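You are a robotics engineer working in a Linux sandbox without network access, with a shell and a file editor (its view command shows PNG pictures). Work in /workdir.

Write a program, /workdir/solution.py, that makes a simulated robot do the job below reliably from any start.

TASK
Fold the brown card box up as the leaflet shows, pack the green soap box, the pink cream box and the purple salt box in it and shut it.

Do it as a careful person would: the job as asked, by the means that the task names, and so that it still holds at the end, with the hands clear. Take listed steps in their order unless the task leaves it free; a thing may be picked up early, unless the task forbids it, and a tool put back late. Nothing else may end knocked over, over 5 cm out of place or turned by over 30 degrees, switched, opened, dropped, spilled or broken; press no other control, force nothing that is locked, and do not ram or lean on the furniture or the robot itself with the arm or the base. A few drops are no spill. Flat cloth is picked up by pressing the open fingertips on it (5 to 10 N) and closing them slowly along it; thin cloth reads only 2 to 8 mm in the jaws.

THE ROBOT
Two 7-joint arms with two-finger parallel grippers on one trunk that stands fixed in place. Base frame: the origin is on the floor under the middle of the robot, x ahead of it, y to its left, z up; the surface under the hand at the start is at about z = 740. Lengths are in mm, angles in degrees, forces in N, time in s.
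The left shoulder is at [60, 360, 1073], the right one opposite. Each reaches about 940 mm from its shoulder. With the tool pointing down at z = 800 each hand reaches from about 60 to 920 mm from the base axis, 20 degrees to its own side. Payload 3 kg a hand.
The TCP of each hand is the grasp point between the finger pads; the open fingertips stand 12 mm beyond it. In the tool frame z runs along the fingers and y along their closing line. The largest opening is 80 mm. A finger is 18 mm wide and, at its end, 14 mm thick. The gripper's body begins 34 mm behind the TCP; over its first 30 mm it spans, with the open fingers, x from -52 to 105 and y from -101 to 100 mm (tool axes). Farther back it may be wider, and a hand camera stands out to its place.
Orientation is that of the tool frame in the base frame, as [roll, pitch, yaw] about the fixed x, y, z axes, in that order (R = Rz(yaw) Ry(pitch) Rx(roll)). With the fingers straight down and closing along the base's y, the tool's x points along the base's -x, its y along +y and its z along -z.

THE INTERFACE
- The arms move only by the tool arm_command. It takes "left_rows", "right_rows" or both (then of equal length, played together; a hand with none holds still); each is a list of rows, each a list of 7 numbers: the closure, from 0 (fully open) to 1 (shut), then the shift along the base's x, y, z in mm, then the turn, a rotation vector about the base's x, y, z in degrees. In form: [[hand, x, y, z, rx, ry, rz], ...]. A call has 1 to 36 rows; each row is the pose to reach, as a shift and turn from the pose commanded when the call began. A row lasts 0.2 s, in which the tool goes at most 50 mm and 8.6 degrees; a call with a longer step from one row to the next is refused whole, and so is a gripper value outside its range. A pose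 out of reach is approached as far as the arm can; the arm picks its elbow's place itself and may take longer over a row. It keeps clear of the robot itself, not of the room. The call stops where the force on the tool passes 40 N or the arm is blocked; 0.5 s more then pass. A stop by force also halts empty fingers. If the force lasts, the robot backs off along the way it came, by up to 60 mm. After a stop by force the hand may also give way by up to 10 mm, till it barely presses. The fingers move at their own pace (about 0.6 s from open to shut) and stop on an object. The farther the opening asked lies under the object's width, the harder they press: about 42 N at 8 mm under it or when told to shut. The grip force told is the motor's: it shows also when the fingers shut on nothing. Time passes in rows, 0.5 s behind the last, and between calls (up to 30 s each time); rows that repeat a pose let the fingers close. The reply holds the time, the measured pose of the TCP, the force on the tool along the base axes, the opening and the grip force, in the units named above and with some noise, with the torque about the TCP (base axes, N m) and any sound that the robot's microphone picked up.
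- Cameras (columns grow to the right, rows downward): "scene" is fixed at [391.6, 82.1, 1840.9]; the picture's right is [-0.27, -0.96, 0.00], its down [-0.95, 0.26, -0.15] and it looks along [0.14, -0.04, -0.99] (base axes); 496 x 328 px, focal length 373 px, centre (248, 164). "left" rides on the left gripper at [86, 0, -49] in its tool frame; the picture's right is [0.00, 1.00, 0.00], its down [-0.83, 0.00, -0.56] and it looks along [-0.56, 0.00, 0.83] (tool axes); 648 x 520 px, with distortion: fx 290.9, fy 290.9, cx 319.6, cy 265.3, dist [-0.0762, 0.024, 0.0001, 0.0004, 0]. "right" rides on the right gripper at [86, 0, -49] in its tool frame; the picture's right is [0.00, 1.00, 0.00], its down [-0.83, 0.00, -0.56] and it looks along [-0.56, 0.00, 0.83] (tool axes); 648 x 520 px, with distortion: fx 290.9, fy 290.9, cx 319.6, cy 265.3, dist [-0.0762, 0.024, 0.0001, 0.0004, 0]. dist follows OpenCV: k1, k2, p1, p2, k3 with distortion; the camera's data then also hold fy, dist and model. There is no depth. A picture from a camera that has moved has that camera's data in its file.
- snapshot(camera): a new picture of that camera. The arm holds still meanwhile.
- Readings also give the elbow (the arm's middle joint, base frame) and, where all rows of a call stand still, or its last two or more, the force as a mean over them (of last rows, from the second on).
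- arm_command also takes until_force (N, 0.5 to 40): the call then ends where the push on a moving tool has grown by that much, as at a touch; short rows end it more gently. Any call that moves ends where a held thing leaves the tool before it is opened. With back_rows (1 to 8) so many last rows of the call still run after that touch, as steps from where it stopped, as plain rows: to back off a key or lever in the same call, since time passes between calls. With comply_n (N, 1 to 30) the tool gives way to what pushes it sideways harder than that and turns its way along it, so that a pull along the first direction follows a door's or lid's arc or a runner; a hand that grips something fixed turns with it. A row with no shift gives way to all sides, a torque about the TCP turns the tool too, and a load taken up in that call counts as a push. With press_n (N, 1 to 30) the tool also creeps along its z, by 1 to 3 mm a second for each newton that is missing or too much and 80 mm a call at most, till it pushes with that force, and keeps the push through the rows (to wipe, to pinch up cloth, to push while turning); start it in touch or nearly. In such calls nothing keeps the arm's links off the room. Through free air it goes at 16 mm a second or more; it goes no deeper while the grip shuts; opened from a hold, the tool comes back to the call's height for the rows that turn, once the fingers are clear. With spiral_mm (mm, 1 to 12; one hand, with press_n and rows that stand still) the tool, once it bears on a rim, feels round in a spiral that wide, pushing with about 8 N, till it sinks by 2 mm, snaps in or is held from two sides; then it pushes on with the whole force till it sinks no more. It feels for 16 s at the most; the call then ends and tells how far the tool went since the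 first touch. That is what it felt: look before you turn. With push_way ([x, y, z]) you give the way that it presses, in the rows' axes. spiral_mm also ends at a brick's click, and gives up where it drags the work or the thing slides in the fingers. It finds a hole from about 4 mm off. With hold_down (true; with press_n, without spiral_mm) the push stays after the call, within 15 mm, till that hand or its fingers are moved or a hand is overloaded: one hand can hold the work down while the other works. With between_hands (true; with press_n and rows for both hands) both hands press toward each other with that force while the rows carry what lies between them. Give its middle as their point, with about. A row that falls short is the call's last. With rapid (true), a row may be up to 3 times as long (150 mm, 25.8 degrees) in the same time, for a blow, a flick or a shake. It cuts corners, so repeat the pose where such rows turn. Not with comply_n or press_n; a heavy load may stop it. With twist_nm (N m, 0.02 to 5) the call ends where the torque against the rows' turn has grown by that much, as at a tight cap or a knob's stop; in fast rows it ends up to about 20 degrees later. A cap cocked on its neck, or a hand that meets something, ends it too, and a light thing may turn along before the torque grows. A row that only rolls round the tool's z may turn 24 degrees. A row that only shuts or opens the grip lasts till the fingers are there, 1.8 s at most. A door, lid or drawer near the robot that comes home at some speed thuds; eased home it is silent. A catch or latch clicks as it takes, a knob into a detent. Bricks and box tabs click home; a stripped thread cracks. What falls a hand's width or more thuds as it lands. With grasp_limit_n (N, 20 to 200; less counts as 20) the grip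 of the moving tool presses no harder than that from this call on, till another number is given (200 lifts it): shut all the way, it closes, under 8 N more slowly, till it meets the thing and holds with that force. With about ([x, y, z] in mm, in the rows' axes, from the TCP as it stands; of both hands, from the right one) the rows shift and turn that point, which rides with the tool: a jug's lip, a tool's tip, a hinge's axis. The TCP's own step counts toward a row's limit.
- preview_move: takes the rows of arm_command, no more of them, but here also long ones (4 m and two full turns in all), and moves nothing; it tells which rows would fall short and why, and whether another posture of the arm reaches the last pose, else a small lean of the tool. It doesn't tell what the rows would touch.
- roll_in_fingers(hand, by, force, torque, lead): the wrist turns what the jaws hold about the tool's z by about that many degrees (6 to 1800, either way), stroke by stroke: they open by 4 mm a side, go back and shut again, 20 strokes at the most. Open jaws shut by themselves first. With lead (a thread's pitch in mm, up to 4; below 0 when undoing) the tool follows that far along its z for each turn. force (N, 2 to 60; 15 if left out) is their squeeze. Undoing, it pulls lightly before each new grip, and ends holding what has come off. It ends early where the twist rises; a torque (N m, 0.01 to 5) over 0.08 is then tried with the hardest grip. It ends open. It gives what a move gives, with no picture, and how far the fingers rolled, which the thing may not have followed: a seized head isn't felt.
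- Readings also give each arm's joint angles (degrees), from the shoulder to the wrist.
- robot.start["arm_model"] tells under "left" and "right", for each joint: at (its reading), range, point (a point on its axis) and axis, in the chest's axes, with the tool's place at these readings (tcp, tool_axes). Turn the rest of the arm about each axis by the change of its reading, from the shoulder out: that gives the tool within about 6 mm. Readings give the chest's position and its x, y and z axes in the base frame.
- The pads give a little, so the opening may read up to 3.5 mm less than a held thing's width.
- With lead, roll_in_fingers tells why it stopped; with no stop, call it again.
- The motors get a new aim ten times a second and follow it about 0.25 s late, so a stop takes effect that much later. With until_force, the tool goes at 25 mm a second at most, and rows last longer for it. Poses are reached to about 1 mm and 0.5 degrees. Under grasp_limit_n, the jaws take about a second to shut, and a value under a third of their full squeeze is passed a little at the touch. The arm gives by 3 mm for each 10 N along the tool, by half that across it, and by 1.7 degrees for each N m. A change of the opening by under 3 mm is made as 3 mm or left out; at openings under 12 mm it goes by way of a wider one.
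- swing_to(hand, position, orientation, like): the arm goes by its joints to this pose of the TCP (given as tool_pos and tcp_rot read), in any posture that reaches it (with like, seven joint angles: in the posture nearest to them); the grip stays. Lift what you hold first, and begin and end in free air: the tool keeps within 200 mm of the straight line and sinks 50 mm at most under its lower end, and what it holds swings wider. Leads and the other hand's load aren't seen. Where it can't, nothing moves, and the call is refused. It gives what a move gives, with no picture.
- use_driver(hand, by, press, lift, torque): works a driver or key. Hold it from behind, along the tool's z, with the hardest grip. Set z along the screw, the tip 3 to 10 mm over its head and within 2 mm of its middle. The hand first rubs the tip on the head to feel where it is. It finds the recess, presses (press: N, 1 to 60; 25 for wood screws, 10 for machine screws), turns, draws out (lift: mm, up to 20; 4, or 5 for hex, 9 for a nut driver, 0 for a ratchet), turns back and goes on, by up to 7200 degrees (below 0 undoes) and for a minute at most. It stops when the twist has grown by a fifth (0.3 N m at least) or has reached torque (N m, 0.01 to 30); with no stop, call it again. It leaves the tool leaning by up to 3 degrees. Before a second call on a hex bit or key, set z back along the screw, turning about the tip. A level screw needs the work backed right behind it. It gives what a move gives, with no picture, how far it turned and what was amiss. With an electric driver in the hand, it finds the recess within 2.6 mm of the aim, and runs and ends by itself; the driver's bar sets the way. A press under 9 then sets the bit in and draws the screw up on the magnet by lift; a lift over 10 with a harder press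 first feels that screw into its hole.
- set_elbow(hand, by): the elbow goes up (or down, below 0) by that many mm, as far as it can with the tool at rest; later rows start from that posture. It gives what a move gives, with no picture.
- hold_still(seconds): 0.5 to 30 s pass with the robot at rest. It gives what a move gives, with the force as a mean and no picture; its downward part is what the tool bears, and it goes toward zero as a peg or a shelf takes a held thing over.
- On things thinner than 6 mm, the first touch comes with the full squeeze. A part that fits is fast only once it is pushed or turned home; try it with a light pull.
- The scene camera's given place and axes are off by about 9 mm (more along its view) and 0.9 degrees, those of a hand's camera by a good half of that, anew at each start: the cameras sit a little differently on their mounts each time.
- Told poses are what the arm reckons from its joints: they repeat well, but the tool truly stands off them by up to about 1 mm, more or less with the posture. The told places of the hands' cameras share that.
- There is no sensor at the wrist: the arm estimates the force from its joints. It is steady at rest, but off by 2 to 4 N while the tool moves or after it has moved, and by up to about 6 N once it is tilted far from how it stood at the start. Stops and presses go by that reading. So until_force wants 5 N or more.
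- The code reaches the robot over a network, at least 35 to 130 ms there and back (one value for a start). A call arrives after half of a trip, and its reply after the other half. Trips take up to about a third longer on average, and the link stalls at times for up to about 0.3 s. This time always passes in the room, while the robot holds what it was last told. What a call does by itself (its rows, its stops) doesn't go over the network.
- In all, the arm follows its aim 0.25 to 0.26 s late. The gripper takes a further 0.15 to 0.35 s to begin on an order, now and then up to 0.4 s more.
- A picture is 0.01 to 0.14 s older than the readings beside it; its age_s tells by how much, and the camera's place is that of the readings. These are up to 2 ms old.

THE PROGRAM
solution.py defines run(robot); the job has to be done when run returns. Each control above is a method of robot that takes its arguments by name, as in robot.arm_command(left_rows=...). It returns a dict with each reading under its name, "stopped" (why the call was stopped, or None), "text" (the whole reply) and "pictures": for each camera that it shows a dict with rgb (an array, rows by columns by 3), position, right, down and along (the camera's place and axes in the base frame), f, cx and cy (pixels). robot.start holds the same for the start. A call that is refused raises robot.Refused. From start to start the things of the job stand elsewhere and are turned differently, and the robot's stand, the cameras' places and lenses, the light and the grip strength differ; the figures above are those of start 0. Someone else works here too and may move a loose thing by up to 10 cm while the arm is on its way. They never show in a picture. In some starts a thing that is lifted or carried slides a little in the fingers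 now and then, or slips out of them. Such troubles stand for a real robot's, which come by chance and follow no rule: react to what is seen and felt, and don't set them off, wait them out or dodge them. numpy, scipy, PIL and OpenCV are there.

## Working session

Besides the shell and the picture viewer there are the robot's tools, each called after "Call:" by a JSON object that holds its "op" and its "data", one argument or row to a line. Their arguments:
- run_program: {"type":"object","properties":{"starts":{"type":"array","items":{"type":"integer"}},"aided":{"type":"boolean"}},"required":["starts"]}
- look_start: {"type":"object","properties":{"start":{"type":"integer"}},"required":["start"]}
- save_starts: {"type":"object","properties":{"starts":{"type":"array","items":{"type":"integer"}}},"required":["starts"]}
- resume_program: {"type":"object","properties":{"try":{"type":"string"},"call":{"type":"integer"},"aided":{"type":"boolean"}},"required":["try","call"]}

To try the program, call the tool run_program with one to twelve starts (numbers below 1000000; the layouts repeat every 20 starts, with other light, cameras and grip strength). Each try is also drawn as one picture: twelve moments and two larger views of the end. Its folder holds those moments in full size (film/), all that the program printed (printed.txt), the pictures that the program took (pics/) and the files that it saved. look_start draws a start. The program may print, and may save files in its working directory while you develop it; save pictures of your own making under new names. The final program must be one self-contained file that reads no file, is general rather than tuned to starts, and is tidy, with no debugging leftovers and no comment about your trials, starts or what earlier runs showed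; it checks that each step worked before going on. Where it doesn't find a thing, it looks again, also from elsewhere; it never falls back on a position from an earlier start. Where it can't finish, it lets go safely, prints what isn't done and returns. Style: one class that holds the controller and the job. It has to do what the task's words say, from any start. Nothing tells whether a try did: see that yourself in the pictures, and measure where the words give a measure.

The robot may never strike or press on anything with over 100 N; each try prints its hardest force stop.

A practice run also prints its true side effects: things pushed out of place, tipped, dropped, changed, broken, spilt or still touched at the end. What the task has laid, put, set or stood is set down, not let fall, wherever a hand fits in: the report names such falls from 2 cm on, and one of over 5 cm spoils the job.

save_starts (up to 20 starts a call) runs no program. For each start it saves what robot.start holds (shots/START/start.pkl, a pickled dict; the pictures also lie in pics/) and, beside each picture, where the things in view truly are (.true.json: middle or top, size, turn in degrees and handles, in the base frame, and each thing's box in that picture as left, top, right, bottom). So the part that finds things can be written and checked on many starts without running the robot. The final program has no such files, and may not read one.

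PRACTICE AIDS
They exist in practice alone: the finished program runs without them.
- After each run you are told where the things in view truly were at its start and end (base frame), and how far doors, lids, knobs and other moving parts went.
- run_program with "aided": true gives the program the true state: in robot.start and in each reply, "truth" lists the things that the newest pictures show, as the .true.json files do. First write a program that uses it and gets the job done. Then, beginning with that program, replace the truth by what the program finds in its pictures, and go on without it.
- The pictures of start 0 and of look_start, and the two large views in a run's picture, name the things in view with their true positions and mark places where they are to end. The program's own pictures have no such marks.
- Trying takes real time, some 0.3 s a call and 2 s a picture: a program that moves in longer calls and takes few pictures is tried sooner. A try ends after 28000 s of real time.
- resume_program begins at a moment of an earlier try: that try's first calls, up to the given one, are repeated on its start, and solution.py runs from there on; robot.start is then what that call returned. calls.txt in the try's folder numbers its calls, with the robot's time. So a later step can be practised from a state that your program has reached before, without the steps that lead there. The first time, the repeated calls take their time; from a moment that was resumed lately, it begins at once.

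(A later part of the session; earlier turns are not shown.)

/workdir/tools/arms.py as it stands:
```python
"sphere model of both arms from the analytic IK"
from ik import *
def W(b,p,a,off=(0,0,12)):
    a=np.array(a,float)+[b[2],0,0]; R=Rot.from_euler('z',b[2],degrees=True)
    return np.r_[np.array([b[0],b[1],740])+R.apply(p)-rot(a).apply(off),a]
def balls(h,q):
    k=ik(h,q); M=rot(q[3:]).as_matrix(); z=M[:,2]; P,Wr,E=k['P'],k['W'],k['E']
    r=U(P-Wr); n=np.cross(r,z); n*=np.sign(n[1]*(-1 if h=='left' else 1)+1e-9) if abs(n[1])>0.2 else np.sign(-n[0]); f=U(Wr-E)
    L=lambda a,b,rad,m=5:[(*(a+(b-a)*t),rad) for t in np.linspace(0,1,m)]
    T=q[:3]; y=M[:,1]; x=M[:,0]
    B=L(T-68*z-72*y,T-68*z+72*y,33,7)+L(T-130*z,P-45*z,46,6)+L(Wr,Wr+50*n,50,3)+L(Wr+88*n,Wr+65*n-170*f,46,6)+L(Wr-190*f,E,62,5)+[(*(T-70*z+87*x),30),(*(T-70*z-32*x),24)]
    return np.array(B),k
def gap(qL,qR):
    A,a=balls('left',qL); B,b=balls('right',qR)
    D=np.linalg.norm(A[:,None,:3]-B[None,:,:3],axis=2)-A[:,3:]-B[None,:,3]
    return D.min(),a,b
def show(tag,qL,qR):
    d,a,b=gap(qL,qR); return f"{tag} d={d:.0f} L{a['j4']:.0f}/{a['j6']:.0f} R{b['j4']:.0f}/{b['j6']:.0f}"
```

View /workdir/runs/068_start336/film.png

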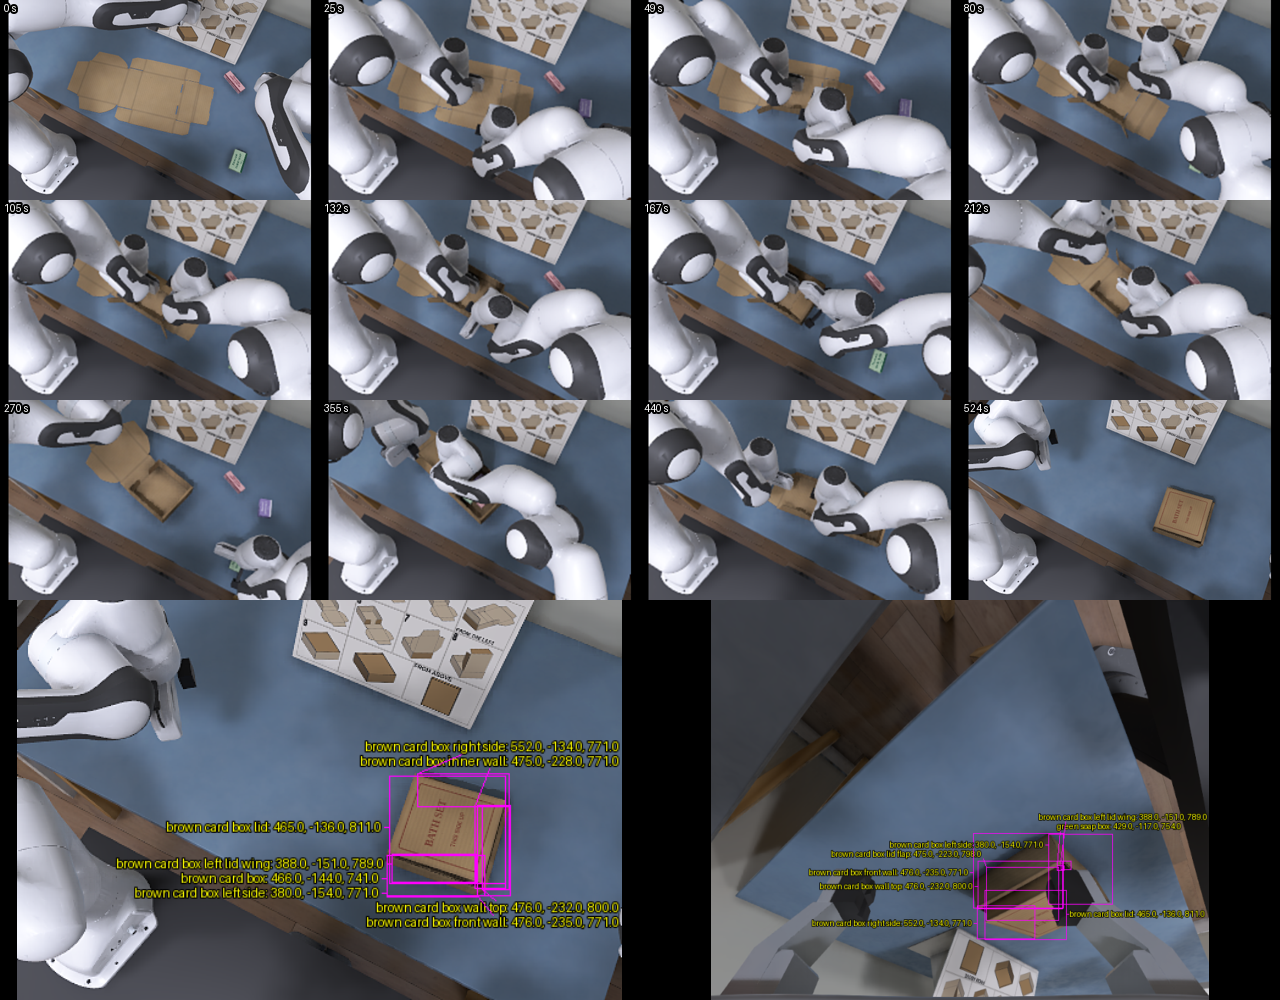

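```bash
cd /workdir && sed -n 1,245p solution.py
```

```text
"""Fold a card mailer box from its flat blank, pack three cartons in it and shut it.

Box frame: the origin is on the table under the middle of the base, Y points to the lid, X to the
side that is farther from the robot, z up. A hand's attitude is (heading, tilt, roll): heading is
the direction of its camera side, tilt leans the wrist to that side and roll along the closing
line. Lengths are in mm, angles in degrees, forces in N.
"""
import re
from contextlib import suppress
from functools import partial
from itertools import product
from types import SimpleNamespace

import cv2
import numpy as np
from scipy.optimize import least_squares
from scipy.spatial import ConvexHull
from scipy.spatial.transform import Rotation

LEFT, RIGHT = "left", "right"
NEAR, FAR = -1, 1
CARD = 3.0
TIP = 12.0  # from the TCP to the fingertips
OPEN = 80.0
HOLDING_FORCE, PEELING_FORCE = 19.0, 26.0


def vec(*values):
    return np.array(values, float)


def sin(angle):
    return np.sin(np.radians(angle))


def cos(angle):
    return np.cos(np.radians(angle))


def spin(angle):
    return Rotation.from_euler("z", angle, degrees=True)


def attitude(angles):
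    return Rotation.from_euler("xyz", (angles[2] + 180, angles[1], angles[0]), degrees=True)


def both_halves(half):
    return half + [(-x, y) for x, y in reversed(half)]


# The blank, parents first. Each panel: parent, a point on its crease, the axis it folds about, outline.
PANELS = {
    "base": (None, (0, 0), (1, 0), both_halves([(86.5, -91.5), (86.5, 91.5)])),
    "front": ("base", (0, -91.5), (-1, 0), both_halves([(86.5, -149.5), (86.5, -91.5)])),
    "top": ("front", (0, -149.5), (-1, 0), both_halves([(84, -156.3), (85, -149.5)])),
    "inner": ("top", (0, -156.3), (-1, 0),
              both_halves([(29, -213.5), (31, -216.5), (65, -216.5), (67, -213.5), (81.5, -213.5), (84, -156.3)])),
    "back": ("base", (0, 91.5), (1, 0), both_halves([(86.5, 91.5), (86.5, 149.7)])),
    "lid": ("back", (0, 149.7), (1, 0), both_halves([(83, 149.7), (83, 323)])),
    "flap": ("lid", (0, 323), (1, 0), both_halves([(77.3, 323), (66.5, 371.7)])),
}
SIDE = [(86.5, -88), (145, -88), (145, 88), (86.5, 88)]
FRONT_EAR = [(88, -88), (143.3, -88), (143.3, -128), (133.5, -149), (88, -149)]
BACK_EAR = [(88, 88), (143.3, 88), (143.3, 127), (133.5, 147.6), (88, 147.6)]
WING = [(81.7, 154), (98, 161.3), (112, 174.7), (122, 189), (132.5, 212), (132.5, 297), (81.7, 316)]
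for s in (NEAR, FAR):
    PANELS["side", s] = "base", (s * 86.5, 0), (0, -s), [(s * x, y) for x, y in SIDE]
    PANELS["front ear", s] = ("side", s), (0, -88), (-1, 0), [(s * x, y) for x, y in FRONT_EAR]
    PANELS["back ear", s] = ("side", s), (0, 88), (1, 0), [(s * x, y) for x, y in BACK_EAR]
    PANELS["wing", s] = "lid", (s * 81.7, 0), (0, -s), [(s * x, y) for x, y in WING]

# Pixel classes, told apart by their colour against the table's.
OTHER, TABLE, BROWN, GREEN, PINK, PURPLE = range(6)

# Top-down maps of the table: corner, cells along x and y, cell size.
MAP_CORNER, MAP_SHAPE, CELL = vec(150, -620), (230, 360), 4.0

# Cartons in packing order: name, size, place in the box and the hand's heading there.
CARTONS = {
    GREEN: ("green soap box", (75, 48, 22), (-38, 31), 270),
    PINK: ("pink cream box", (95, 30, 22), (8, -38), 180),
    PURPLE: ("purple salt box", (70, 45, 22), (28, 31), 180),
}
LOOKOUTS = (380, -170), (560, -330), (520, -40)
LEAFLET_WIDTH, LEAFLET_LEAN = 420, 27

SHOULDERS = {LEFT: vec(60, 360, 1073), RIGHT: vec(60, -360, 1073)}
# A hand's outermost points, from its fingertips in the tool frame: fingers, camera, back, the palm's corners.
HAND = vec((0, 20, 0), (0, -20, 0), (105, 0, -60), (-52, 0, -60), *product((-32, 32), (-101, 101), (-46, -100)))
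UPRIGHT, HOLD_BASE, HOLD_LID = (180, 0, 0), (180, -8, 0), (270, 4, 0)
# Where a hand stands to look at the box: fingertips and attitude.
FRONT_VIEW = (-30, -165, 150), (270, 0, 0), 0, OPEN
BACK_VIEW = (0, 190, 150), (90, 0, 0), 0, OPEN
SIDE_VIEW = (0, 250, 240), (90, -10, 0), 0, OPEN
LID_VIEW = (0, 340, 150), (90, 5, 0), 0, OPEN


def station(hands, supported, yaws, best):
    """What a stage needs of the box's place: the hands' outermost poses, points on the table, a range of yaw."""
    return SimpleNamespace(hands=hands, supported=vec(*supported), yaws=yaws, best=vec(*best))


UNDER_BASE = [(-45, -90, 0), (-45, 90, 0), (90, -90, 0)]
WALL_STATION = station(
    [(LEFT, (0, 85, 0), HOLD_BASE), (RIGHT, (0, -232, 0), UPRIGHT), (RIGHT, (164, -76, 0), (270, 10, 0)),
     (RIGHT, (163, -123, 26), (270, 12, -20)), (RIGHT, (-163, -123, 26), (270, 12, 20))],
    [(-95, -90, 0), (-95, 130, 0), (-30, -235, 0)], (-15, 15), (500, 130, 0))
EAR_STATIONS = {s: station(
    [(RIGHT, (0, -86, 15), UPRIGHT), (LEFT, (s * 128, 98, 36), (90, 6, 0)), (LEFT, (s * 86, 135, 36), (90, 6, 0))],
    UNDER_BASE, (-30, -5), (500, 115, -20)) for s in (NEAR, FAR)}
TIPPING_STATION = station(
    [(LEFT, (0, -86, 15), UPRIGHT), (LEFT, (0, 14, 159), (180, 0, 60)), (LEFT, (0, 106, 182), (180, 0, 90)),
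     (RIGHT, (28, 31, 120), UPRIGHT)], UNDER_BASE + [(-60, 300, 0)], (-20, 10), (500, 100, 0))
WING_STATION = station(
    [(RIGHT, (0, -86, 15), UPRIGHT), (RIGHT, (0, 163, 0), HOLD_LID), (LEFT, (-152, 288, 0), (90, 21, 0))],
    UNDER_BASE + [(-135, 288, 0)], (-25, -15), (520, -20, -20))
LID_STATION = station(
    [(RIGHT, (0, -86, 15), UPRIGHT), (RIGHT, (0, 163, 0), HOLD_LID), (RIGHT, (0, 324, 33), UPRIGHT),
     (LEFT, (152, 288, 0), (90, 21, 0)), (LEFT, (0, 390, 0), UPRIGHT), (LEFT, (0, 70, 45), (180, 0, 42))],
    UNDER_BASE + [(-60, 370, 0)], (-15, 5), (545, -130, 0))


class BoxPacker:
    """Finds the blank and the cartons, and folds, packs and shuts the box with both arms."""

    def __init__(self, robot):
        self.robot, self.reading = robot, robot.start
        self.aim = {LEFT: vec(0, 0, 0, 110, 0, 0, OPEN), RIGHT: vec(0, 0, 0, 250, 0, 0, OPEN)}
        self.aim = {hand: self.measured(hand) for hand in self.aim}
        self.cast, self.mounts = {}, {camera: np.zeros(6) for camera in (LEFT, RIGHT, "scene")}
        self.rim_points = {name: self.along_outline(panel[3]) for name, panel in PANELS.items()}
        self.table, self.table_edges, self.leaflet, self.cartons = 740.0, None, None, {}
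        self.box, self.folds = vec(520, 120, 0), dict.fromkeys(PANELS, 0.0)
        self.hold, self.bending, self.clicks, self.failures = None, [], 0, 0

    # ------------------------------------------------------------------ motion
    # A waypoint is the TCP's place, the attitude and the opening; an opening of NaN keeps the last one.

    def measured(self, hand):
        roll, tilt, heading = self.reading[hand + "_tcp_rot"]
        heading += 360 * round((self.aim[hand][3] - heading) / 360)
        return vec(*self.reading[hand + "_tool_pos"], heading, tilt, roll % 360 - 180, self.aim[hand][6])

    def at(self, point, angles, finger=0, gap=np.nan):
        """Waypoint with the fingertips on a box-frame point; finger picks a spot along the closing line."""
        angles = vec(*angles) + (self.box[2], 0, 0)
        return vec(*self.world(vec(*point)) - attitude(angles).apply((0, finger, TIP)), *angles, gap)

    def tip(self, waypoint, finger=0):
        return self.local(waypoint[:3] + attitude(waypoint[3:6]).apply((0, finger, TIP)))

    def shifted(self, hand, shift=(0, 0, 0), gap=np.nan):
        return vec(*self.aim[hand][:3] + spin(self.box[2]).apply(shift), *self.aim[hand][3:6], gap)

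    def opening(self, hand):
        return self.reading[hand + "_finger_gap"]

    def rows_through(self, ways, step, turn):
        """Cut the hands' ways into rows that they play together."""
        rows = {hand: [self.aim[hand]] for hand in ways}
        for index in range(max(map(len, ways.values()))):
            legs = {hand: np.nan_to_num(way[min(index, len(way) - 1)] - rows[hand][-1]) for hand, way in ways.items()}
            length = max(max(np.linalg.norm(leg[:3]) / step, np.linalg.norm(leg[3:6]) / turn) for leg in legs.values())
            count = int(length - 1e-6) + 1
            for hand, leg in legs.items():
                start = rows[hand][-1]
                rows[hand] += [start + leg * vec(*[(k + 1) / count] * 6, 1) for k in range(count)]
        return {hand: np.array(rows[hand][1:]) for hand in ways}

    def command(self, hand, row):
        turn = attitude(row[3:6]) * attitude(self.aim[hand][3:6]).inv()
        closure = np.clip(1 - row[6] / OPEN, 0, 1)
        return vec(closure, *(row - self.aim[hand])[:3], *turn.as_rotvec(degrees=True)).tolist()

    def move(self, left=(), right=(), step=40, turn=7, carrying=False, roughly=False, **options):
        """Lead the hands through their waypoints. Tells whether a touch that was asked for ended the move.

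        Card that leaves the fingers matters only when carrying, and falling short does not when going roughly.
        """
        rows = self.rows_through({hand: way for hand, way in ((LEFT, left), (RIGHT, right)) if len(way)}, step, turn)
        while all(map(len, rows.values())):
            turned = np.max([np.abs(rows[hand][:36, 3:6] - self.aim[hand][3:6]).sum(1) for hand in rows], 0)
            count = int(np.cumprod(turned < 150).sum())
            self.reading = self.robot.arm_command(
                **{hand + "_rows": [self.command(hand, row) for row in rows[hand][:count]] for hand in rows}, **options)
            stopped, text = self.reading["stopped"], self.reading["text"]
            self.clicks += text.partition("heard:")[2].partition("\n")[0].count("click")
            if stopped and (row := re.search(r"in row (\d+)", text)):
                count = max(int(row[1]) - 1, 1)
            for hand in rows:
                self.aim[hand], rows[hand] = rows[hand][count - 1], rows[hand][count:]
            if stopped:
                self.aim = {hand: self.measured(hand) for hand in self.aim}
                if "until_force" in options and "as much as was asked" in text:
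                    return True
                if carrying or "left the tool" not in text:
                    raise RuntimeError(f"a move was cut short ({stopped})")
                rows = self.rows_through(rows, step, turn)
            elif "out of reach" in text and self.resync(rows):
                if not roughly:
                    raise RuntimeError("a pose was out of reach")
                break
        return False

    def resync(self, hands):
        """Take the measured pose as the aim of each hand that stands well off its aim; tells whether one did."""
        astray = [hand for hand in hands if np.linalg.norm((self.measured(hand) - self.aim[hand])[:6]) > 5]
        self.aim.update({hand: self.measured(hand) for hand in astray})
        return bool(astray)

    def go(self, hand, *way, **options):
        return self.move(**{hand: way}, **options)

    def wait(self, seconds):
        self.reading = self.robot.hold_still(seconds=seconds)

    def grip(self, hand, gap, rows=4, **options):
        self.go(hand, *[self.shifted(hand, gap=gap)] * rows, **options)

    def risen(self, hand, height):
        return self.shifted(hand, (0, 0, max(0, height - self.tip(self.aim[hand])[2])))

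    def untwist(self, hand):
        """Swing an arm whose shoulder or wrist has flipped over back, away from the box; tells whether it did."""
        joints, usual = self.reading[hand + "_joint angles"], list(self.robot.start[hand + "_joint angles"])
        if abs(joints[0]) < 100 and (abs(joints[4]) < 90 or joints[5] > 0):
            return False
        spot = self.parked(hand)[-1]
        self.go(hand, *self.parked(hand), roughly=True)
        with suppress(self.robot.Refused):
            self.reading = self.robot.swing_to(
                hand=hand, position=spot[:3].tolist(), like=usual,
                orientation=attitude(spot[3:6]).as_euler("xyz", degrees=True).tolist())
        self.aim[hand] = self.measured(hand)
        return True

    def parked(self, hand):
        """The way up and aside to where a hand is clear of the other's work."""
        side = 1 if hand == LEFT else -1
        aside = max(380, side * self.box[1] + 330)
        return [self.risen(hand, 130), vec(400, side * aside, self.table + 230, 180 - 50 * side, 0, 0, np.nan)]

    # ------------------------------------------------------------------ pictures
```

```bash
cd /workdir && sed -n 975,1253p solution.py; tail -32 runs/068_start336/calls.txt; ls runs/068_start336/pics | tail -12; ls src dev tools
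```

```text
    # ------------------------------------------------------------------ packing

    def over_carton(self, kind, z, gap=np.nan):
        """Waypoint across the carton with the fingertips z above its underside."""
        carton, heading = self.cartons[kind], np.clip(CARTONS[kind][3] + self.box[2], 200, 280)
        return vec(*carton.place + (0, 0, z + TIP), carton.yaw + 180 * round((heading - carton.yaw) / 180), 0, 0, gap)

    def seek(self, kind):
        """Stand the right hand above the carton, where it has just been seen; a poor sight is tried from aside."""
        lookouts = [vec(x, y, self.table + 290, 180, -15, 0, OPEN) for x, y in LOOKOUTS]
        aside = 0
        for _ in range(10):
            known = self.cartons.get(kind)
            if known:
                spot = self.over_carton(kind, 110, known.size[1] + 20)
                spot[:3] += spin(spot[3]).apply((0, aside, 0))
                self.go(RIGHT, self.risen(RIGHT, 110), spot)
                del self.cartons[kind]
            elif lookouts:
                self.go(RIGHT, self.risen(RIGHT, 130), lookouts.pop(0))
            else:
                break
            self.resync([RIGHT])
            seen = self.find_carton(self.look(RIGHT), kind)
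            if seen:
                self.cartons[kind] = seen
                moved = np.linalg.norm(seen.place - known.place) if known else np.inf
                if moved < 25 and seen.misfit < 1.5 or aside and moved < 5:
                    return seen
                aside = 0 if moved >= 25 else -35 if aside > 0 else 35
        raise RuntimeError("it cannot be found")

    def is_packed(self, kind):
        carton, slot = self.cartons[kind], CARTONS[kind][2]
        corners = spin(carton.yaw).apply((np.indices((2, 2, 1)).reshape(3, -1).T - 0.5) * carton.size) + carton.place
        near_slot = np.linalg.norm(self.local(carton.place)[:2] - slot) < 8
        return near_slot and np.abs(self.local(corners)[:, :2] - (0, 2)).max() < 75

    def pack(self, kind):
        for margin in (20, 12, 8, 8):
            carton = self.seek(kind)
            if self.is_packed(kind):
                return
            depth, gap = carton.size[2] - 9, carton.size[1] + margin
            self.go(RIGHT, self.over_carton(kind, 90, gap), self.over_carton(kind, depth + 25), step=30)
            if self.go(RIGHT, self.over_carton(kind, depth), step=5, until_force=12):
                continue
            self.grip(RIGHT, 0, rows=6, grasp_limit_n=20)
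            if abs(self.opening(RIGHT) - carton.size[1]) < 5:
                self.put_in(kind, depth)
            else:
                self.grip(RIGHT, carton.size[1] + 12, grasp_limit_n=200)
        if not (self.seek(kind) and self.is_packed(kind)):
            raise RuntimeError("it does not lie in its place in the box")

    def put_in(self, kind, depth):
        """Carry the gripped carton to its place and set it down; if that fails, set it back where it was."""
        carton, (_, _, slot, heading) = self.cartons[kind], CARTONS[kind]

        def over_slot(z):
            return self.at((*slot, CARD + depth + z), (heading, 0, 0))

        try:
            self.go(RIGHT, *[self.over_carton(kind, depth + z) for z in (15, 70)], step=25, carrying=True)
            self.go(RIGHT, over_slot(70), step=30, carrying=True)
            self.locate(LEFT)
            self.go(RIGHT, over_slot(70), over_slot(14), step=20, carrying=True)
            self.go(RIGHT, over_slot(-0.5), step=4, until_force=10)
            if self.tip(self.aim[RIGHT])[2] > CARD + depth + 12:
                raise RuntimeError("something is in its way")
            carton.place, carton.yaw = self.world(vec(*slot, CARD)), heading + self.box[2]
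        except RuntimeError as trouble:
            print(f"{CARTONS[kind][0]}: {trouble}")
            self.go(RIGHT, self.risen(RIGHT, depth + 75))
            if abs(self.opening(RIGHT) - carton.size[1]) < 5:
                self.go(RIGHT, self.over_carton(kind, depth + 75), self.over_carton(kind, depth + 25), step=30)
                self.go(RIGHT, self.over_carton(kind, depth), step=5, until_force=10)
        self.grip(RIGHT, carton.size[1] + 5, grasp_limit_n=200)
        self.go(RIGHT, self.shifted(RIGHT, (0, 0, 25)), self.risen(RIGHT, 110), step=25)
        self.locate(LEFT)

    # ------------------------------------------------------------------ shutting

    def place_tray(self, station):
        self.bring_to(station, RIGHT, "front")
        self.hold_lid()
        if self.slack(self.box[None], station)[0] < -15:
            raise RuntimeError("the box is not where there is room to shut it")

    def hold_lid(self):
        """Press the lid flat on the table, so that its wings and flap can be creased."""
        if self.holds(RIGHT, "lid"):
            return
        self.let_go()
        self.hover({RIGHT: ((0, -20, 170), HOLD_LID, 0, 76), LEFT: ((0, 340, 230), *LID_VIEW[1:])}, ["back"])
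        self.go(RIGHT, *[self.at((0, y, z), HOLD_LID) for y, z in ((150, 130), (154, 50), (160, 22))], step=25)
        self.folds["back"] = 0.1
        self.bear_down(RIGHT, "lid", (0, 163), HOLD_LID)
        if self.inspect(LEFT, LID_VIEW) > 20:
            raise RuntimeError("the box has been moved")

    def fold_wing(self, side):
        self.hold_lid()
        self.bending = [("wing", side)]
        if self.folds["wing", side] < 91:
            self.fold_up(LEFT, ("wing", side), (81.7 * side, 288), (side, 0), 51.3, (90, 21, 0), 21, 1, 165)
            self.folds["wing", side] = 96
            self.inspect(LEFT, LID_VIEW)
        self.expect(("wing", side), 88)

    def fold_flap(self):
        self.hold_lid()
        self.bending = ["flap"]
        if self.folds["flap"] < 48:
            self.go(LEFT, self.at((0, 385, 110), (135, 0, 0), gap=0))
            self.fold_up(LEFT, "flap", (0, 323), (0, 1), 48, UPRIGHT, 0, 1, 102)
            self.folds["flap"] = 56
            self.inspect(LEFT, LID_VIEW)
        self.expect("flap", 42)

    def on_flap(self, back, lid, flap, roll):
        """The right hand's waypoint with a finger on the flap's outside, for the given crease angles."""
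        slope = back + lid + flap
        hinge = vec(91.5, 1.5) + 58.2 * vec(cos(back), sin(back)) + 173.3 * vec(cos(back + lid), sin(back + lid))
        hinge += 1.5 * vec(sin(slope), -cos(slope))
        out, drop, finger = (48, 8, 40) if slope < 90 else (40, 0, 40) if slope < 180 - roll else (26, 0, 54)
        return self.at((0, *hinge + out * vec(cos(slope), sin(slope)) - (0, drop)), (180, 0, roll), finger, OPEN)

    def cupping(self, roll, y=93.5, z=45):
        """The left hand's waypoint with one finger behind the back wall and the other over the lid."""
        return self.at((0, y, z), (180, 0, roll), 40, OPEN)

    def swing_lid(self):
        """Draw the flat lid over the tray by its flap, and put the left hand round it."""
        self.go(LEFT, *self.parked(LEFT))
        self.hover({RIGHT: ((0, 250, 170), (200, 0, 0), 0, OPEN)}, ["back"])
        y, z = self.tip(self.on_flap(0, 0, self.folds["flap"], 0), 40)[1:] + (12, 0)
        self.go(RIGHT, self.at((0, y, z + 70), UPRIGHT, 40, OPEN), self.at((0, y, z), UPRIGHT, 40))
        way = [(0, 0, 56, 0), (0, 0, 66, 0), (3, 10, 66, 0), (12, 18, 64, 0), (25, 28, 62, 0), (38, 38, 61, 0),
               (50, 47, 60, 0), (62, 55, 60, -10), (74, 62, 60, -20), (84, 67, 62, -25)]
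        self.go(RIGHT, *[self.on_flap(*angles) for angles in way], step=12)
        self.folds.update(back=86, lid=61, flap=86)
        self.go(LEFT, self.at((0, 240, 170), (150, 0, 0), gap=OPEN))
        self.locate(LEFT, creases=["back", "lid"])
        self.expect("back", 70)
        self.go(LEFT, self.cupping(20, 230, 130), self.cupping(44, 130, 60), self.cupping(44, 110, 45), step=30)
        self.go(LEFT, self.cupping(42), step=6)

    def push_lid(self):
        """Bring a lid that has sprung up over the tray again, back wall first, so that the wings clear the ears."""
        backstop = (-150, 130), (-125, 45), (-103, 45)
        self.go(RIGHT, *[self.at((0, y, z), (270, 35, 0), gap=0) for y, z in backstop], step=25)
        self.go(LEFT, self.cupping(0, 380, 270), self.cupping(50, 330, 100), self.cupping(68, 250, 52), step=30)
        self.go(LEFT, self.cupping(68, z=52), self.cupping(55, z=49), self.cupping(42), step=8, turn=4)
        self.folds.update(back=88, lid=62)
        self.go(RIGHT, self.shifted(RIGHT, (0, -70, 0)), self.at((0, -160, 140), (180, 0, -25), 54, OPEN))
        self.go(RIGHT, self.on_flap(88, 62, 20, -25), step=20)
        self.go(RIGHT, self.on_flap(88, 64, 72, -25), step=6)

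    def tuck_flap(self):
        """With the left hand round the back wall and lid, push the flap in and lower it behind the front wall."""
        def load():
            return self.reading["left_ft_force"][2] + self.reading["right_ft_force"][2]

        def lower(roll, *way):
            self.move([self.cupping(roll)], [self.on_flap(*angles, -25) for angles in way], step=6, turn=4)

        lower(38, (88, 68, 80))
        free = load()
        for flap in (109, 118, 127):
            lower(34, (90, 68, 92), (90, 68, flap))
            lower(22, (90, 73, flap), (90, 78, flap - 3))
            if load() - free < 12:
                return
        raise RuntimeError("the flap does not go in behind the front wall")

    def is_shut(self, height):
        self.move([self.risen(LEFT, height)], [self.risen(RIGHT, height)], roughly=True)
        self.hover({LEFT: ((0, 200, height), (90, 0, 0)), RIGHT: ((0, -200, height), (270, 0, 0))}, ["back", "lid"])
        return self.folds["back"] + self.folds["lid"] > 172

    def shut_lid(self):
        """Swing the lid over by its flap, tuck the flap in and press the lid home."""
        self.let_go()
        if self.failures:
            self.folds["flap"] = 58
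            if self.is_shut(270):
                return
        if self.folds["back"] + self.folds["lid"] > 25:
            self.push_lid()
        else:
            self.swing_lid()
        self.tuck_flap()
        self.go(RIGHT, self.shifted(RIGHT, (0, -25, 8)), step=6)
        self.go(RIGHT, self.shifted(RIGHT, (0, -60, 30)))
        self.go(LEFT, self.cupping(17), self.cupping(12), self.cupping(12, z=42), step=3, turn=2)
        self.wait(5)
        self.go(LEFT, self.cupping(12, 100, 50), self.cupping(12, 130, 130), step=8)
        self.folds.update(back=89, lid=92, flap=88)
        if not self.is_shut(170):
            raise RuntimeError("the lid has sprung open")

    # ------------------------------------------------------------------ the job

    def survey(self):
        """Find the blank, learn how the hand cameras sit on their mounts, and map the table."""
        def views_from(left, right):
            self.move([vec(*left[:2], self.table + left[2], *left[3:], 0, OPEN)],
                      [vec(*right[:2], self.table + right[2], *right[3:], 0, OPEN)])
            return [self.look(LEFT), self.look(RIGHT)]

        self.mounts = {camera: np.zeros(6) for camera in self.mounts}
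        views = views_from((380, 300, 290, 180, -15), (380, -170, 290, 180, -15))
        if self.search(views, range(-90, 91, 4)) < 0.6:
            views = views_from((520, 360, 330, 180, -15), (520, -60, 330, 180, -15))
            self.search(views + [self.look("scene")], range(-180, 180, 4))
        x, y = min(self.box[0], 520), self.box[1]
        views += views_from((x, y + 220, 260, 90, -10), (x, y - 200, 260, 270, -10))
        views += views_from((x - 20, y + 200, 200, 180, -5), (x - 20, y - 170, 200, 180, -5))
        if self.fit(views, calibrate=True, spans=(16, 8, 4, 3)) < 300 or not all(self.agrees([view]) for view in views):
            raise RuntimeError("the blank is not seen alike from all sides")
        self.map_room(views)
        self.note_cartons(views)

    def steps(self):
        yield "find the blank", self.survey
        first = NEAR if self.box[2] > -15 else FAR
        yield "raise the first side", partial(self.raise_side, first)
        yield "bring the blank within reach", partial(self.place_blank, first)
        yield "raise the second side", partial(self.raise_side, -first)
        yield "fold the far front ear", partial(self.fold_front_ear, FAR)
        yield "fold the near front ear", partial(self.fold_front_ear, NEAR)
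        yield "lift the front wall", self.lift_front
        yield "roll the front wall in and lock it", self.fold_front
        yield "fold the near back ear", partial(self.fold_back_ear, NEAR)
        yield "fold the far back ear", partial(self.fold_back_ear, FAR)
        yield "fold the back wall", self.fold_back_wall
        for kind, (name, *_) in CARTONS.items():
            yield f"pack the {name}", partial(self.pack, kind)
        yield "lay the lid out", partial(self.place_tray, WING_STATION)
        yield "fold the near wing", partial(self.fold_wing, NEAR)
        yield "bring the lid within reach", partial(self.place_tray, LID_STATION)
        yield "fold the far wing", partial(self.fold_wing, FAR)
        yield "fold the flap", self.fold_flap
        yield "shut the lid", self.shut_lid

    def attempt(self, name, step):
        self.bending = []
        for failures in range(5):
            self.failures = failures
            try:
                step()
                return True
            except (RuntimeError, ValueError, self.robot.Refused) as trouble:
                print(f"Trouble trying to {name}: {trouble}.")
                self.withdraw()
        return False

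    def withdraw(self):
        """Lift both hands clear, the working one first."""
        for hand in sorted(self.aim, key=lambda hand: bool(self.hold) and self.hold.hand == hand):
            with suppress(RuntimeError, self.robot.Refused):
                self.lift_off(hand)
                self.untwist(hand)

    def run(self):
        steps = self.steps()
        for name, step in steps:
            if not self.attempt(name, step):
                print("Not done:", ", ".join([name, *[later for later, _ in steps]]) + ".")
                break
        else:
            print("The box is folded, packed and shut.")
        with suppress(RuntimeError, self.robot.Refused):
            self.move(self.parked(LEFT), self.parked(RIGHT))


def run(robot):
    BoxPacker(robot).run()
293 467.8 s arm_command
294 467.9 s snapshot
295 469.3 s arm_command
296 470.5 s arm_command
297 471.7 s arm_command
298 473.5 s arm_command
299 476.3 s arm_command
300 476.4 s snapshot
301 478.1 s arm_command
302 485.9 s arm_command
303 490.1 s arm_command
304 492.6 s arm_command
305 492.6 s snapshot
306 495.9 s arm_command
307 497.2 s arm_command
308 498.6 s arm_command
309 500.0 s arm_command
310 501.8 s arm_command
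311 503.4 s arm_command
312 504.4 s arm_command
313 505.6 s arm_command
314 506.6 s arm_command
315 507.4 s arm_command
316 508.2 s arm_command
317 513.6 s swing_to
318 514.8 s arm_command
319 515.6 s arm_command
320 517.0 s arm_command
321 520.8 s arm_command
322 520.9 s snapshot
323 521.0 s snapshot
324 524.1 s arm_command
314_left.json
314_left.png
337_left.json
337_left.png
343_right.json
343_right.png
349_left.json
349_left.png
367_left.json
367_left.png
368_right.json
368_right.png
dev:
build.py
build.sh
e1.py
e2.py
e3.py
e4.py
e5.py
final_v1.py
harness.py
j1.py
j2.py
lib.py
mk.py
s1.py
x1.py
x2.py
x3.py
x4.py
x5.py

src:
a_head.py
b_motion.py
c_vision.py
d_room.py
e_job.py

tools:
arms.py
cart.py
clear.py
colors.py
deep.py
ed.py
fk.py
front.py
geo.py
ik.py
jl.py
jumps.py
layouts.py
lid.py
mock.py
peels.py
post.py
rectall.py
sheet.py
sides.py
sumlog.py
survey.py
t1.py
t2.py
t3.py
t4.py
t5.py
t6.py
t7.py
t8.py
t9.py
tc.py
tc2.py
tl.py
tls.py
vt.py
```

```bash
cd /workdir && cat dev/mk.py && cat dev/harness.py && cat tools/mock.py | head -80
```

```text
"mk.py final | dev [until=STEP] [maxt=N] [RUN:markprefix[:as step] ...]"
import sys,glob,pickle
src=''.join(open(f).read() for f in sorted(glob.glob('/workdir/src/?_*.py')))
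if sys.argv[1]=='dev':
    res=[]; o=dict(until=None,maxt='4',exp=None)
    for a in sys.argv[2:]:
        if '=' in a: k,v=a.split('='); o[k]=v; continue
        r,m,*z=a.split(':'); run=sorted(glob.glob(f'/workdir/runs/{r}' if 'start' in r else f'/workdir/runs/{r}*'))[-1]; M=pickle.load(open(run+'/marks.pkl','rb'))
        name=[k for k in M if m in k][0]; res.append((z[0] if z else name,pickle.dumps(M[name]).hex())); print('resume',run.split('/')[-1],M[name]['n'],name)
    src+=open('/workdir/dev/harness.py').read()+f"RESUME={res!r}\nUNTIL={o['until']!r}\nMAXT={o['maxt']}\n"
    if o['exp']: src+=open(f"/workdir/dev/{o['exp']}.py").read()
open('/workdir/solution.py','w').write(src); compile(src,'s','exec')


# ======================= dev harness
import json, pickle, sys, traceback, time
SHORT={'left side':('side',-1),'right side':('side',1),'left front ear':('front ear',-1),'right front ear':('front ear',1),'left back ear':('back ear',-1),'right back ear':('back ear',1),'front wall':'front','wall top':'top','inner wall':'inner','back wall':'back','lid':'lid','left lid wing':('wing',-1),'right lid wing':('wing',1),'lid flap':'flap'}
def sh(k): return k if isinstance(k,str) else ''.join(w[0] for w in k[0].split())+'NF'[k[1]>0]
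def log(*a): open('log.txt','a').write(' '.join(map(str,a))+'\n')
fm=lambda v,d=0:','.join(f'{x:.{d}f}' for x in v)
class Proxy:
    def __init__(s,r): s._r=r; s.n=0; s.start=r.start; s.Refused=r.Refused; s.T={}; s.seen={}; s.p=None; s.fresh=set(); s.t=r.start['t']
    def __getattr__(s,k):
        def f(**a):
            s.n+=1; o=getattr(s._r,k)(**a); p=s.p; s.fresh=set(); ch=''; s.t=o.get('t',s.t)
            for t in o.get('truth') or []:
                n=t['name']; s.T[n]=t; s.fresh.add(n); q=SHORT.get(n.replace('brown card box ',''))
                if q and abs(t['now']-s.seen.get(n,0))>1.4: s.seen[n]=t['now']; ch+=f" {sh(q)}={t['now']:.0f}"
                elif 'size' in t and 'centre' in t and 'yaw' in t:
                    v=np.r_[t['centre'],t['yaw'],t['tilt']]
                    if np.abs(v-s.seen.get(n,0)).max()>1.4: s.seen[n]=v; ch+=f" {n.split()[0]}@{fm(v)}"
            fr=sys._getframe(1)
            while fr.f_code.co_name in ('move','go','grip','wait','look','<listcomp>'): fr=fr.f_back
            m=f"{s.n} [{s.t:.0f}] {fr.f_code.co_name}:{fr.f_lineno}"
            if k=='snapshot': m+=' snap '+a['camera']
            else:
                for h in (LEFT,RIGHT):
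                    F=spin(-p.box[2]).apply(o[h+'_ft_force'])
                    if h+'_rows' in a or np.linalg.norm(F)>8:
                        tip=p.local(vec(*o[h+'_tool_pos'])+Rotation.from_euler('xyz',o[h+'_tcp_rot'],degrees=True).apply((0,0,12)))
                        m+=f" {h[0].upper()} {fm(tip,1)} F{fm(F)} g{o[h+'_finger_gap']:.1f}"
                open('joints.txt','a').write(json.dumps([s.n,o['left_joint angles'],o['right_joint angles']])+'\n')
                ex=[l for l in o['text'].split('\n') if l.strip() and not l.replace('left','right').startswith(('t:','chest','right_tool','right_tcp','right_ft','right_mean','right_wrist','right_finger_gap','right_grip_f','right_joint','right_elbow','right joints','stops so'))]
                ch+=' '+' | '.join('TOUCH' if 'as was asked' in l else l[:230] for l in ex)
            log(m+ch); return o
        return f
class Dev(BoxPacker):
    def state(s): return pickle.loads(pickle.dumps({**{k:v for k,v in s.__dict__.items() if k not in('robot','reading','rim_points','marks','skip')},'n':s.robot.n,'t':s.robot.t,'sig':s.reading['left_tool_pos']+s.reading['right_tool_pos']}))
    def truth_err(s):
        T,fresh=s.robot.T,s.robot.fresh
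        if 'brown card box' not in fresh: return ''
        b=T['brown card box']; A=[(0,0)]; B=[b['centre'][:2]]
        for k,q in {'left side':(-86.5,0),'right side':(86.5,0),'front wall':(0,-91.5),'back wall':(0,91.5)}.items():
            if 'brown card box '+k in fresh: A.append(q); B.append(T['brown card box '+k]['pivot'][:2])
        A=vec(*A)@[1,1j]; B=vec(*B)@[1,1j]
        z=((B-B.mean())*np.conj(A-A.mean())).sum()+8000*np.exp(1j*np.radians(b['yaw'])); z/=abs(z); o=B.mean()-z*A.mean()
        s.true=vec(o.real,o.imag,np.degrees(np.angle(z))); e=s.box-s.true; e[:2]=spin(-s.box[2]).apply([*e[:2],0])[:2]
        return 'err '+fm(e,1)
    def tf(s): return {q:s.robot.T['brown card box '+n]['now'] for n,q in SHORT.items() if 'brown card box '+n in s.robot.T}
    def locate(s,*c,creases=()):
        st=s.state(); r='LOST'; t=time.process_time()
        try: r=super().locate(*c,creases=creases); return r
        finally:
            e=s.truth_err(); tf=s.tf()
            log('   LOCATE',r if r=='LOST' else f'moved {r:.1f}',fm(s.box,1),e,*[f"{sh(k)} {s.folds[k]:.0f}/{tf.get(k,999):.0f}" for k in dict.fromkeys([*s.bending,*creases])],f'{time.process_time()-t:.1f}s')
            pickle.dump(dict(st=st,cams=c,creases=creases,true=s.__dict__.get('true') if e else None,tf=tf,end=s.robot.n),open('looks.pkl','ab'))
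    def find_carton(s,v,kind):
        c=super().find_carton(v,kind); t=s.robot.T.get(CARTONS[kind][0])
        if sys._getframe(1).f_code.co_name=='seek':
            log('   CARTON',kind,c and f"{fm(c.place)} local {fm(s.local(c.place),1)} yaw {c.yaw:.0f} h{c.size[2]:.0f} mis {c.misfit:.2f}",c and t and f"err {fm(c.place[:2]-t['centre'][:2],1)} {(c.yaw-t['yaw']+90)%180-90:.1f}")
            pickle.dump(dict(st=s.state(),kind=kind,true=t,end=s.robot.n),open('cartons.pkl','ab'))
        return c
    def plan(s,st):
        p=super().plan(st); log('   PLAN',p,f'slack {s.slack((s.box if p is None else p)[None],st)[0]:.0f}'); return p
    def survey(s):
        super().survey(); log('   SURVEY',fm(s.box,1),s.truth_err(),'leaflet',s.leaflet,{k:fm(v,1) for k,v in s.mounts.items()},{k:fm(c.place) for k,c in s.cartons.items()})
    def withdraw(s):
        log('   TROUBLE',sys.exc_info()[1]); s.troubles=s.__dict__.get('troubles',0)+1
        if s.troubles>MAXT: raise SystemExit
        super().withdraw()
    def attempt(s,name,step):
        if s.skip and name!=s.skip: return True
        s.skip=None
        if name==UNTIL: raise SystemExit
        s.marks[name]=s.state(); pickle.dump(s.marks,open('marks.pkl','wb')); log('---',name,f'(call {s.robot.n})')
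        return super().attempt(name,step)
def run(robot):
    r=Proxy(robot); p=Dev(r); r.p=p; p.marks={}; p.skip=None
    if RESUME:
        sig=vec(*robot.start['left_tool_pos'],*robot.start['right_tool_pos'])
        name,st=min(((n,pickle.loads(bytes.fromhex(h))) for n,h in RESUME),key=lambda x:np.abs(sig-x[1]['sig']).sum())
        r.n=st.pop('n'); st.pop('t'); st.pop('sig'); st.pop('troubles',0); p.__dict__.update(st); p.skip=name; p.wait(0.5)
    try: p.run()
    except SystemExit: print('dev stop')
    except Exception: print(traceback.format_exc()[-700:]); log(traceback.format_exc())
    if r.T:
        try:
            for c in (LEFT,RIGHT): r.snapshot(camera=c)
        except Exception: pass
        log('END',*[f'{sh(k)}={v:.0f}' for k,v in p.tf().items()])
"dry run of the whole job with perfect arms and no pictures"
from vt import *
import arms
class Robot:
    class Refused(Exception): pass
    def __init__(s):
        s.q={LEFT:[vec(590,272,1007),attitude((180,0,0)),80.],RIGHT:[vec(490,-185,1048),attitude((180,0,0)),80.]}; s.t=0; s.n=0; s.start=s.read(); s.worst={}
    def read(s,text='',stopped=None):
        o=dict(t=s.t,text=text,stopped=stopped)
        for h,(p,R,g) in s.q.items(): o.update({h+'_tool_pos':p.tolist(),h+'_tcp_rot':R.as_euler('xyz',degrees=True).tolist(),h+'_finger_gap':g,h+'_ft_force':[0,0,22],h+'_joint angles':[0,0,0,120,0,50,0]})
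        return o
    def hold_still(s,seconds): s.t+=seconds; return s.read()
    def arm_command(s,left_rows=None,right_rows=None,**k):
        json.dumps([left_rows,right_rows,k],allow_nan=False); s.n+=1; q0={h:list(v) for h,v in s.q.items()}; rows={h:r for h,r in ((LEFT,left_rows),(RIGHT,right_rows)) if r}
        n={len(r) for r in rows.values()}; assert len(n)==1 and 1<=max(n)<=36; s.t+=0.6
        for i in range(max(n)):
            s.t+=0.2
            for h,r in rows.items():
                p=q0[h][0]+r[i][1:4]; R=Rotation.from_rotvec(r[i][4:],degrees=True)*q0[h][1]
                assert np.linalg.norm(p-s.q[h][0])<=50 and (R*s.q[h][1].inv()).magnitude()<=np.radians(8.6) and 0<=r[i][0]<=1
                s.q[h]=[p,R,max(80*(1-r[i][0]),s.P.width())]
            if CHECK and i%2==0 or i==max(n)-1:
                Q=[np.r_[p,(e:=R.as_euler('xyz',degrees=True))[2],e[1],e[0]-180] for p,R,g in s.q.values()]
                if CHECK:
                    d,a,b=arms.gap(*Q); w=s.worst.setdefault(s.step,[999,999,0,999]); w[0]=min(w[0],d); w[1]=min(w[1],a['d'],b['d']); w[2]=max(w[2],a['d'],b['d'])
                    if s.P.leaflet is not None: w[3]=min(w[3],*[s.P.clearance(p+R.apply(HAND+(0,0,12)),[]).min() for p,R,g in s.q.values()])
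            if 'until_force' in k and s.q[h][0][2]<(757 if 'lid' in s.step or 'side' in s.step and k['until_force']==7 else 753): return s.read('as much as was asked','stopped')
        return s.read('heard: click, click' if 'lock' in s.step else '')
class M(BoxPacker):
    def survey(s):
        s.__dict__.update({k:v for k,v in pickle.loads(pickle.dumps(s.st)).items() if k not in('aim','reading')})
        s.move([vec(480,s.box[1]+200,940,180,0,0,80)],[vec(480,s.box[1]-170,940,180,0,0,80)])
    def width(s):
        for k,c in CARTONS.items():
            if c[0] in s.robot.step: return c[1][1]
        return 9.2
    def locate(s,*c,creases=()): return 0
    def look(s,c): pass
    def seek(s,k): s.known=s.cartons[k]; s.known.misfit=0; return super().seek(k)
    def find_carton(s,v,k): return s.known
    def attempt(s,name,step): s.robot.step=name; return super().attempt(name,step)
CHECK=len(sys.argv)>1
S=pickle.load(open('/workdir/view/states.pkl','rb'))
for name,st in S.items():
    if CHECK and name.split('start')[1] not in sys.argv[1:]: continue
    r=Robot(); p=M(r); r.P=p; p.st=st; p.run(); print(name,round(r.t),r.n)
    if CHECK: print(' | '.join(f"{k.replace('the ','')[:18]} "+'/'.join(f'{x:.0f}' for x in w) for k,w in r.worst.items() if w[0]<10 or w[1]<240 or w[2]>700 or w[3]<20))
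    else: break
```

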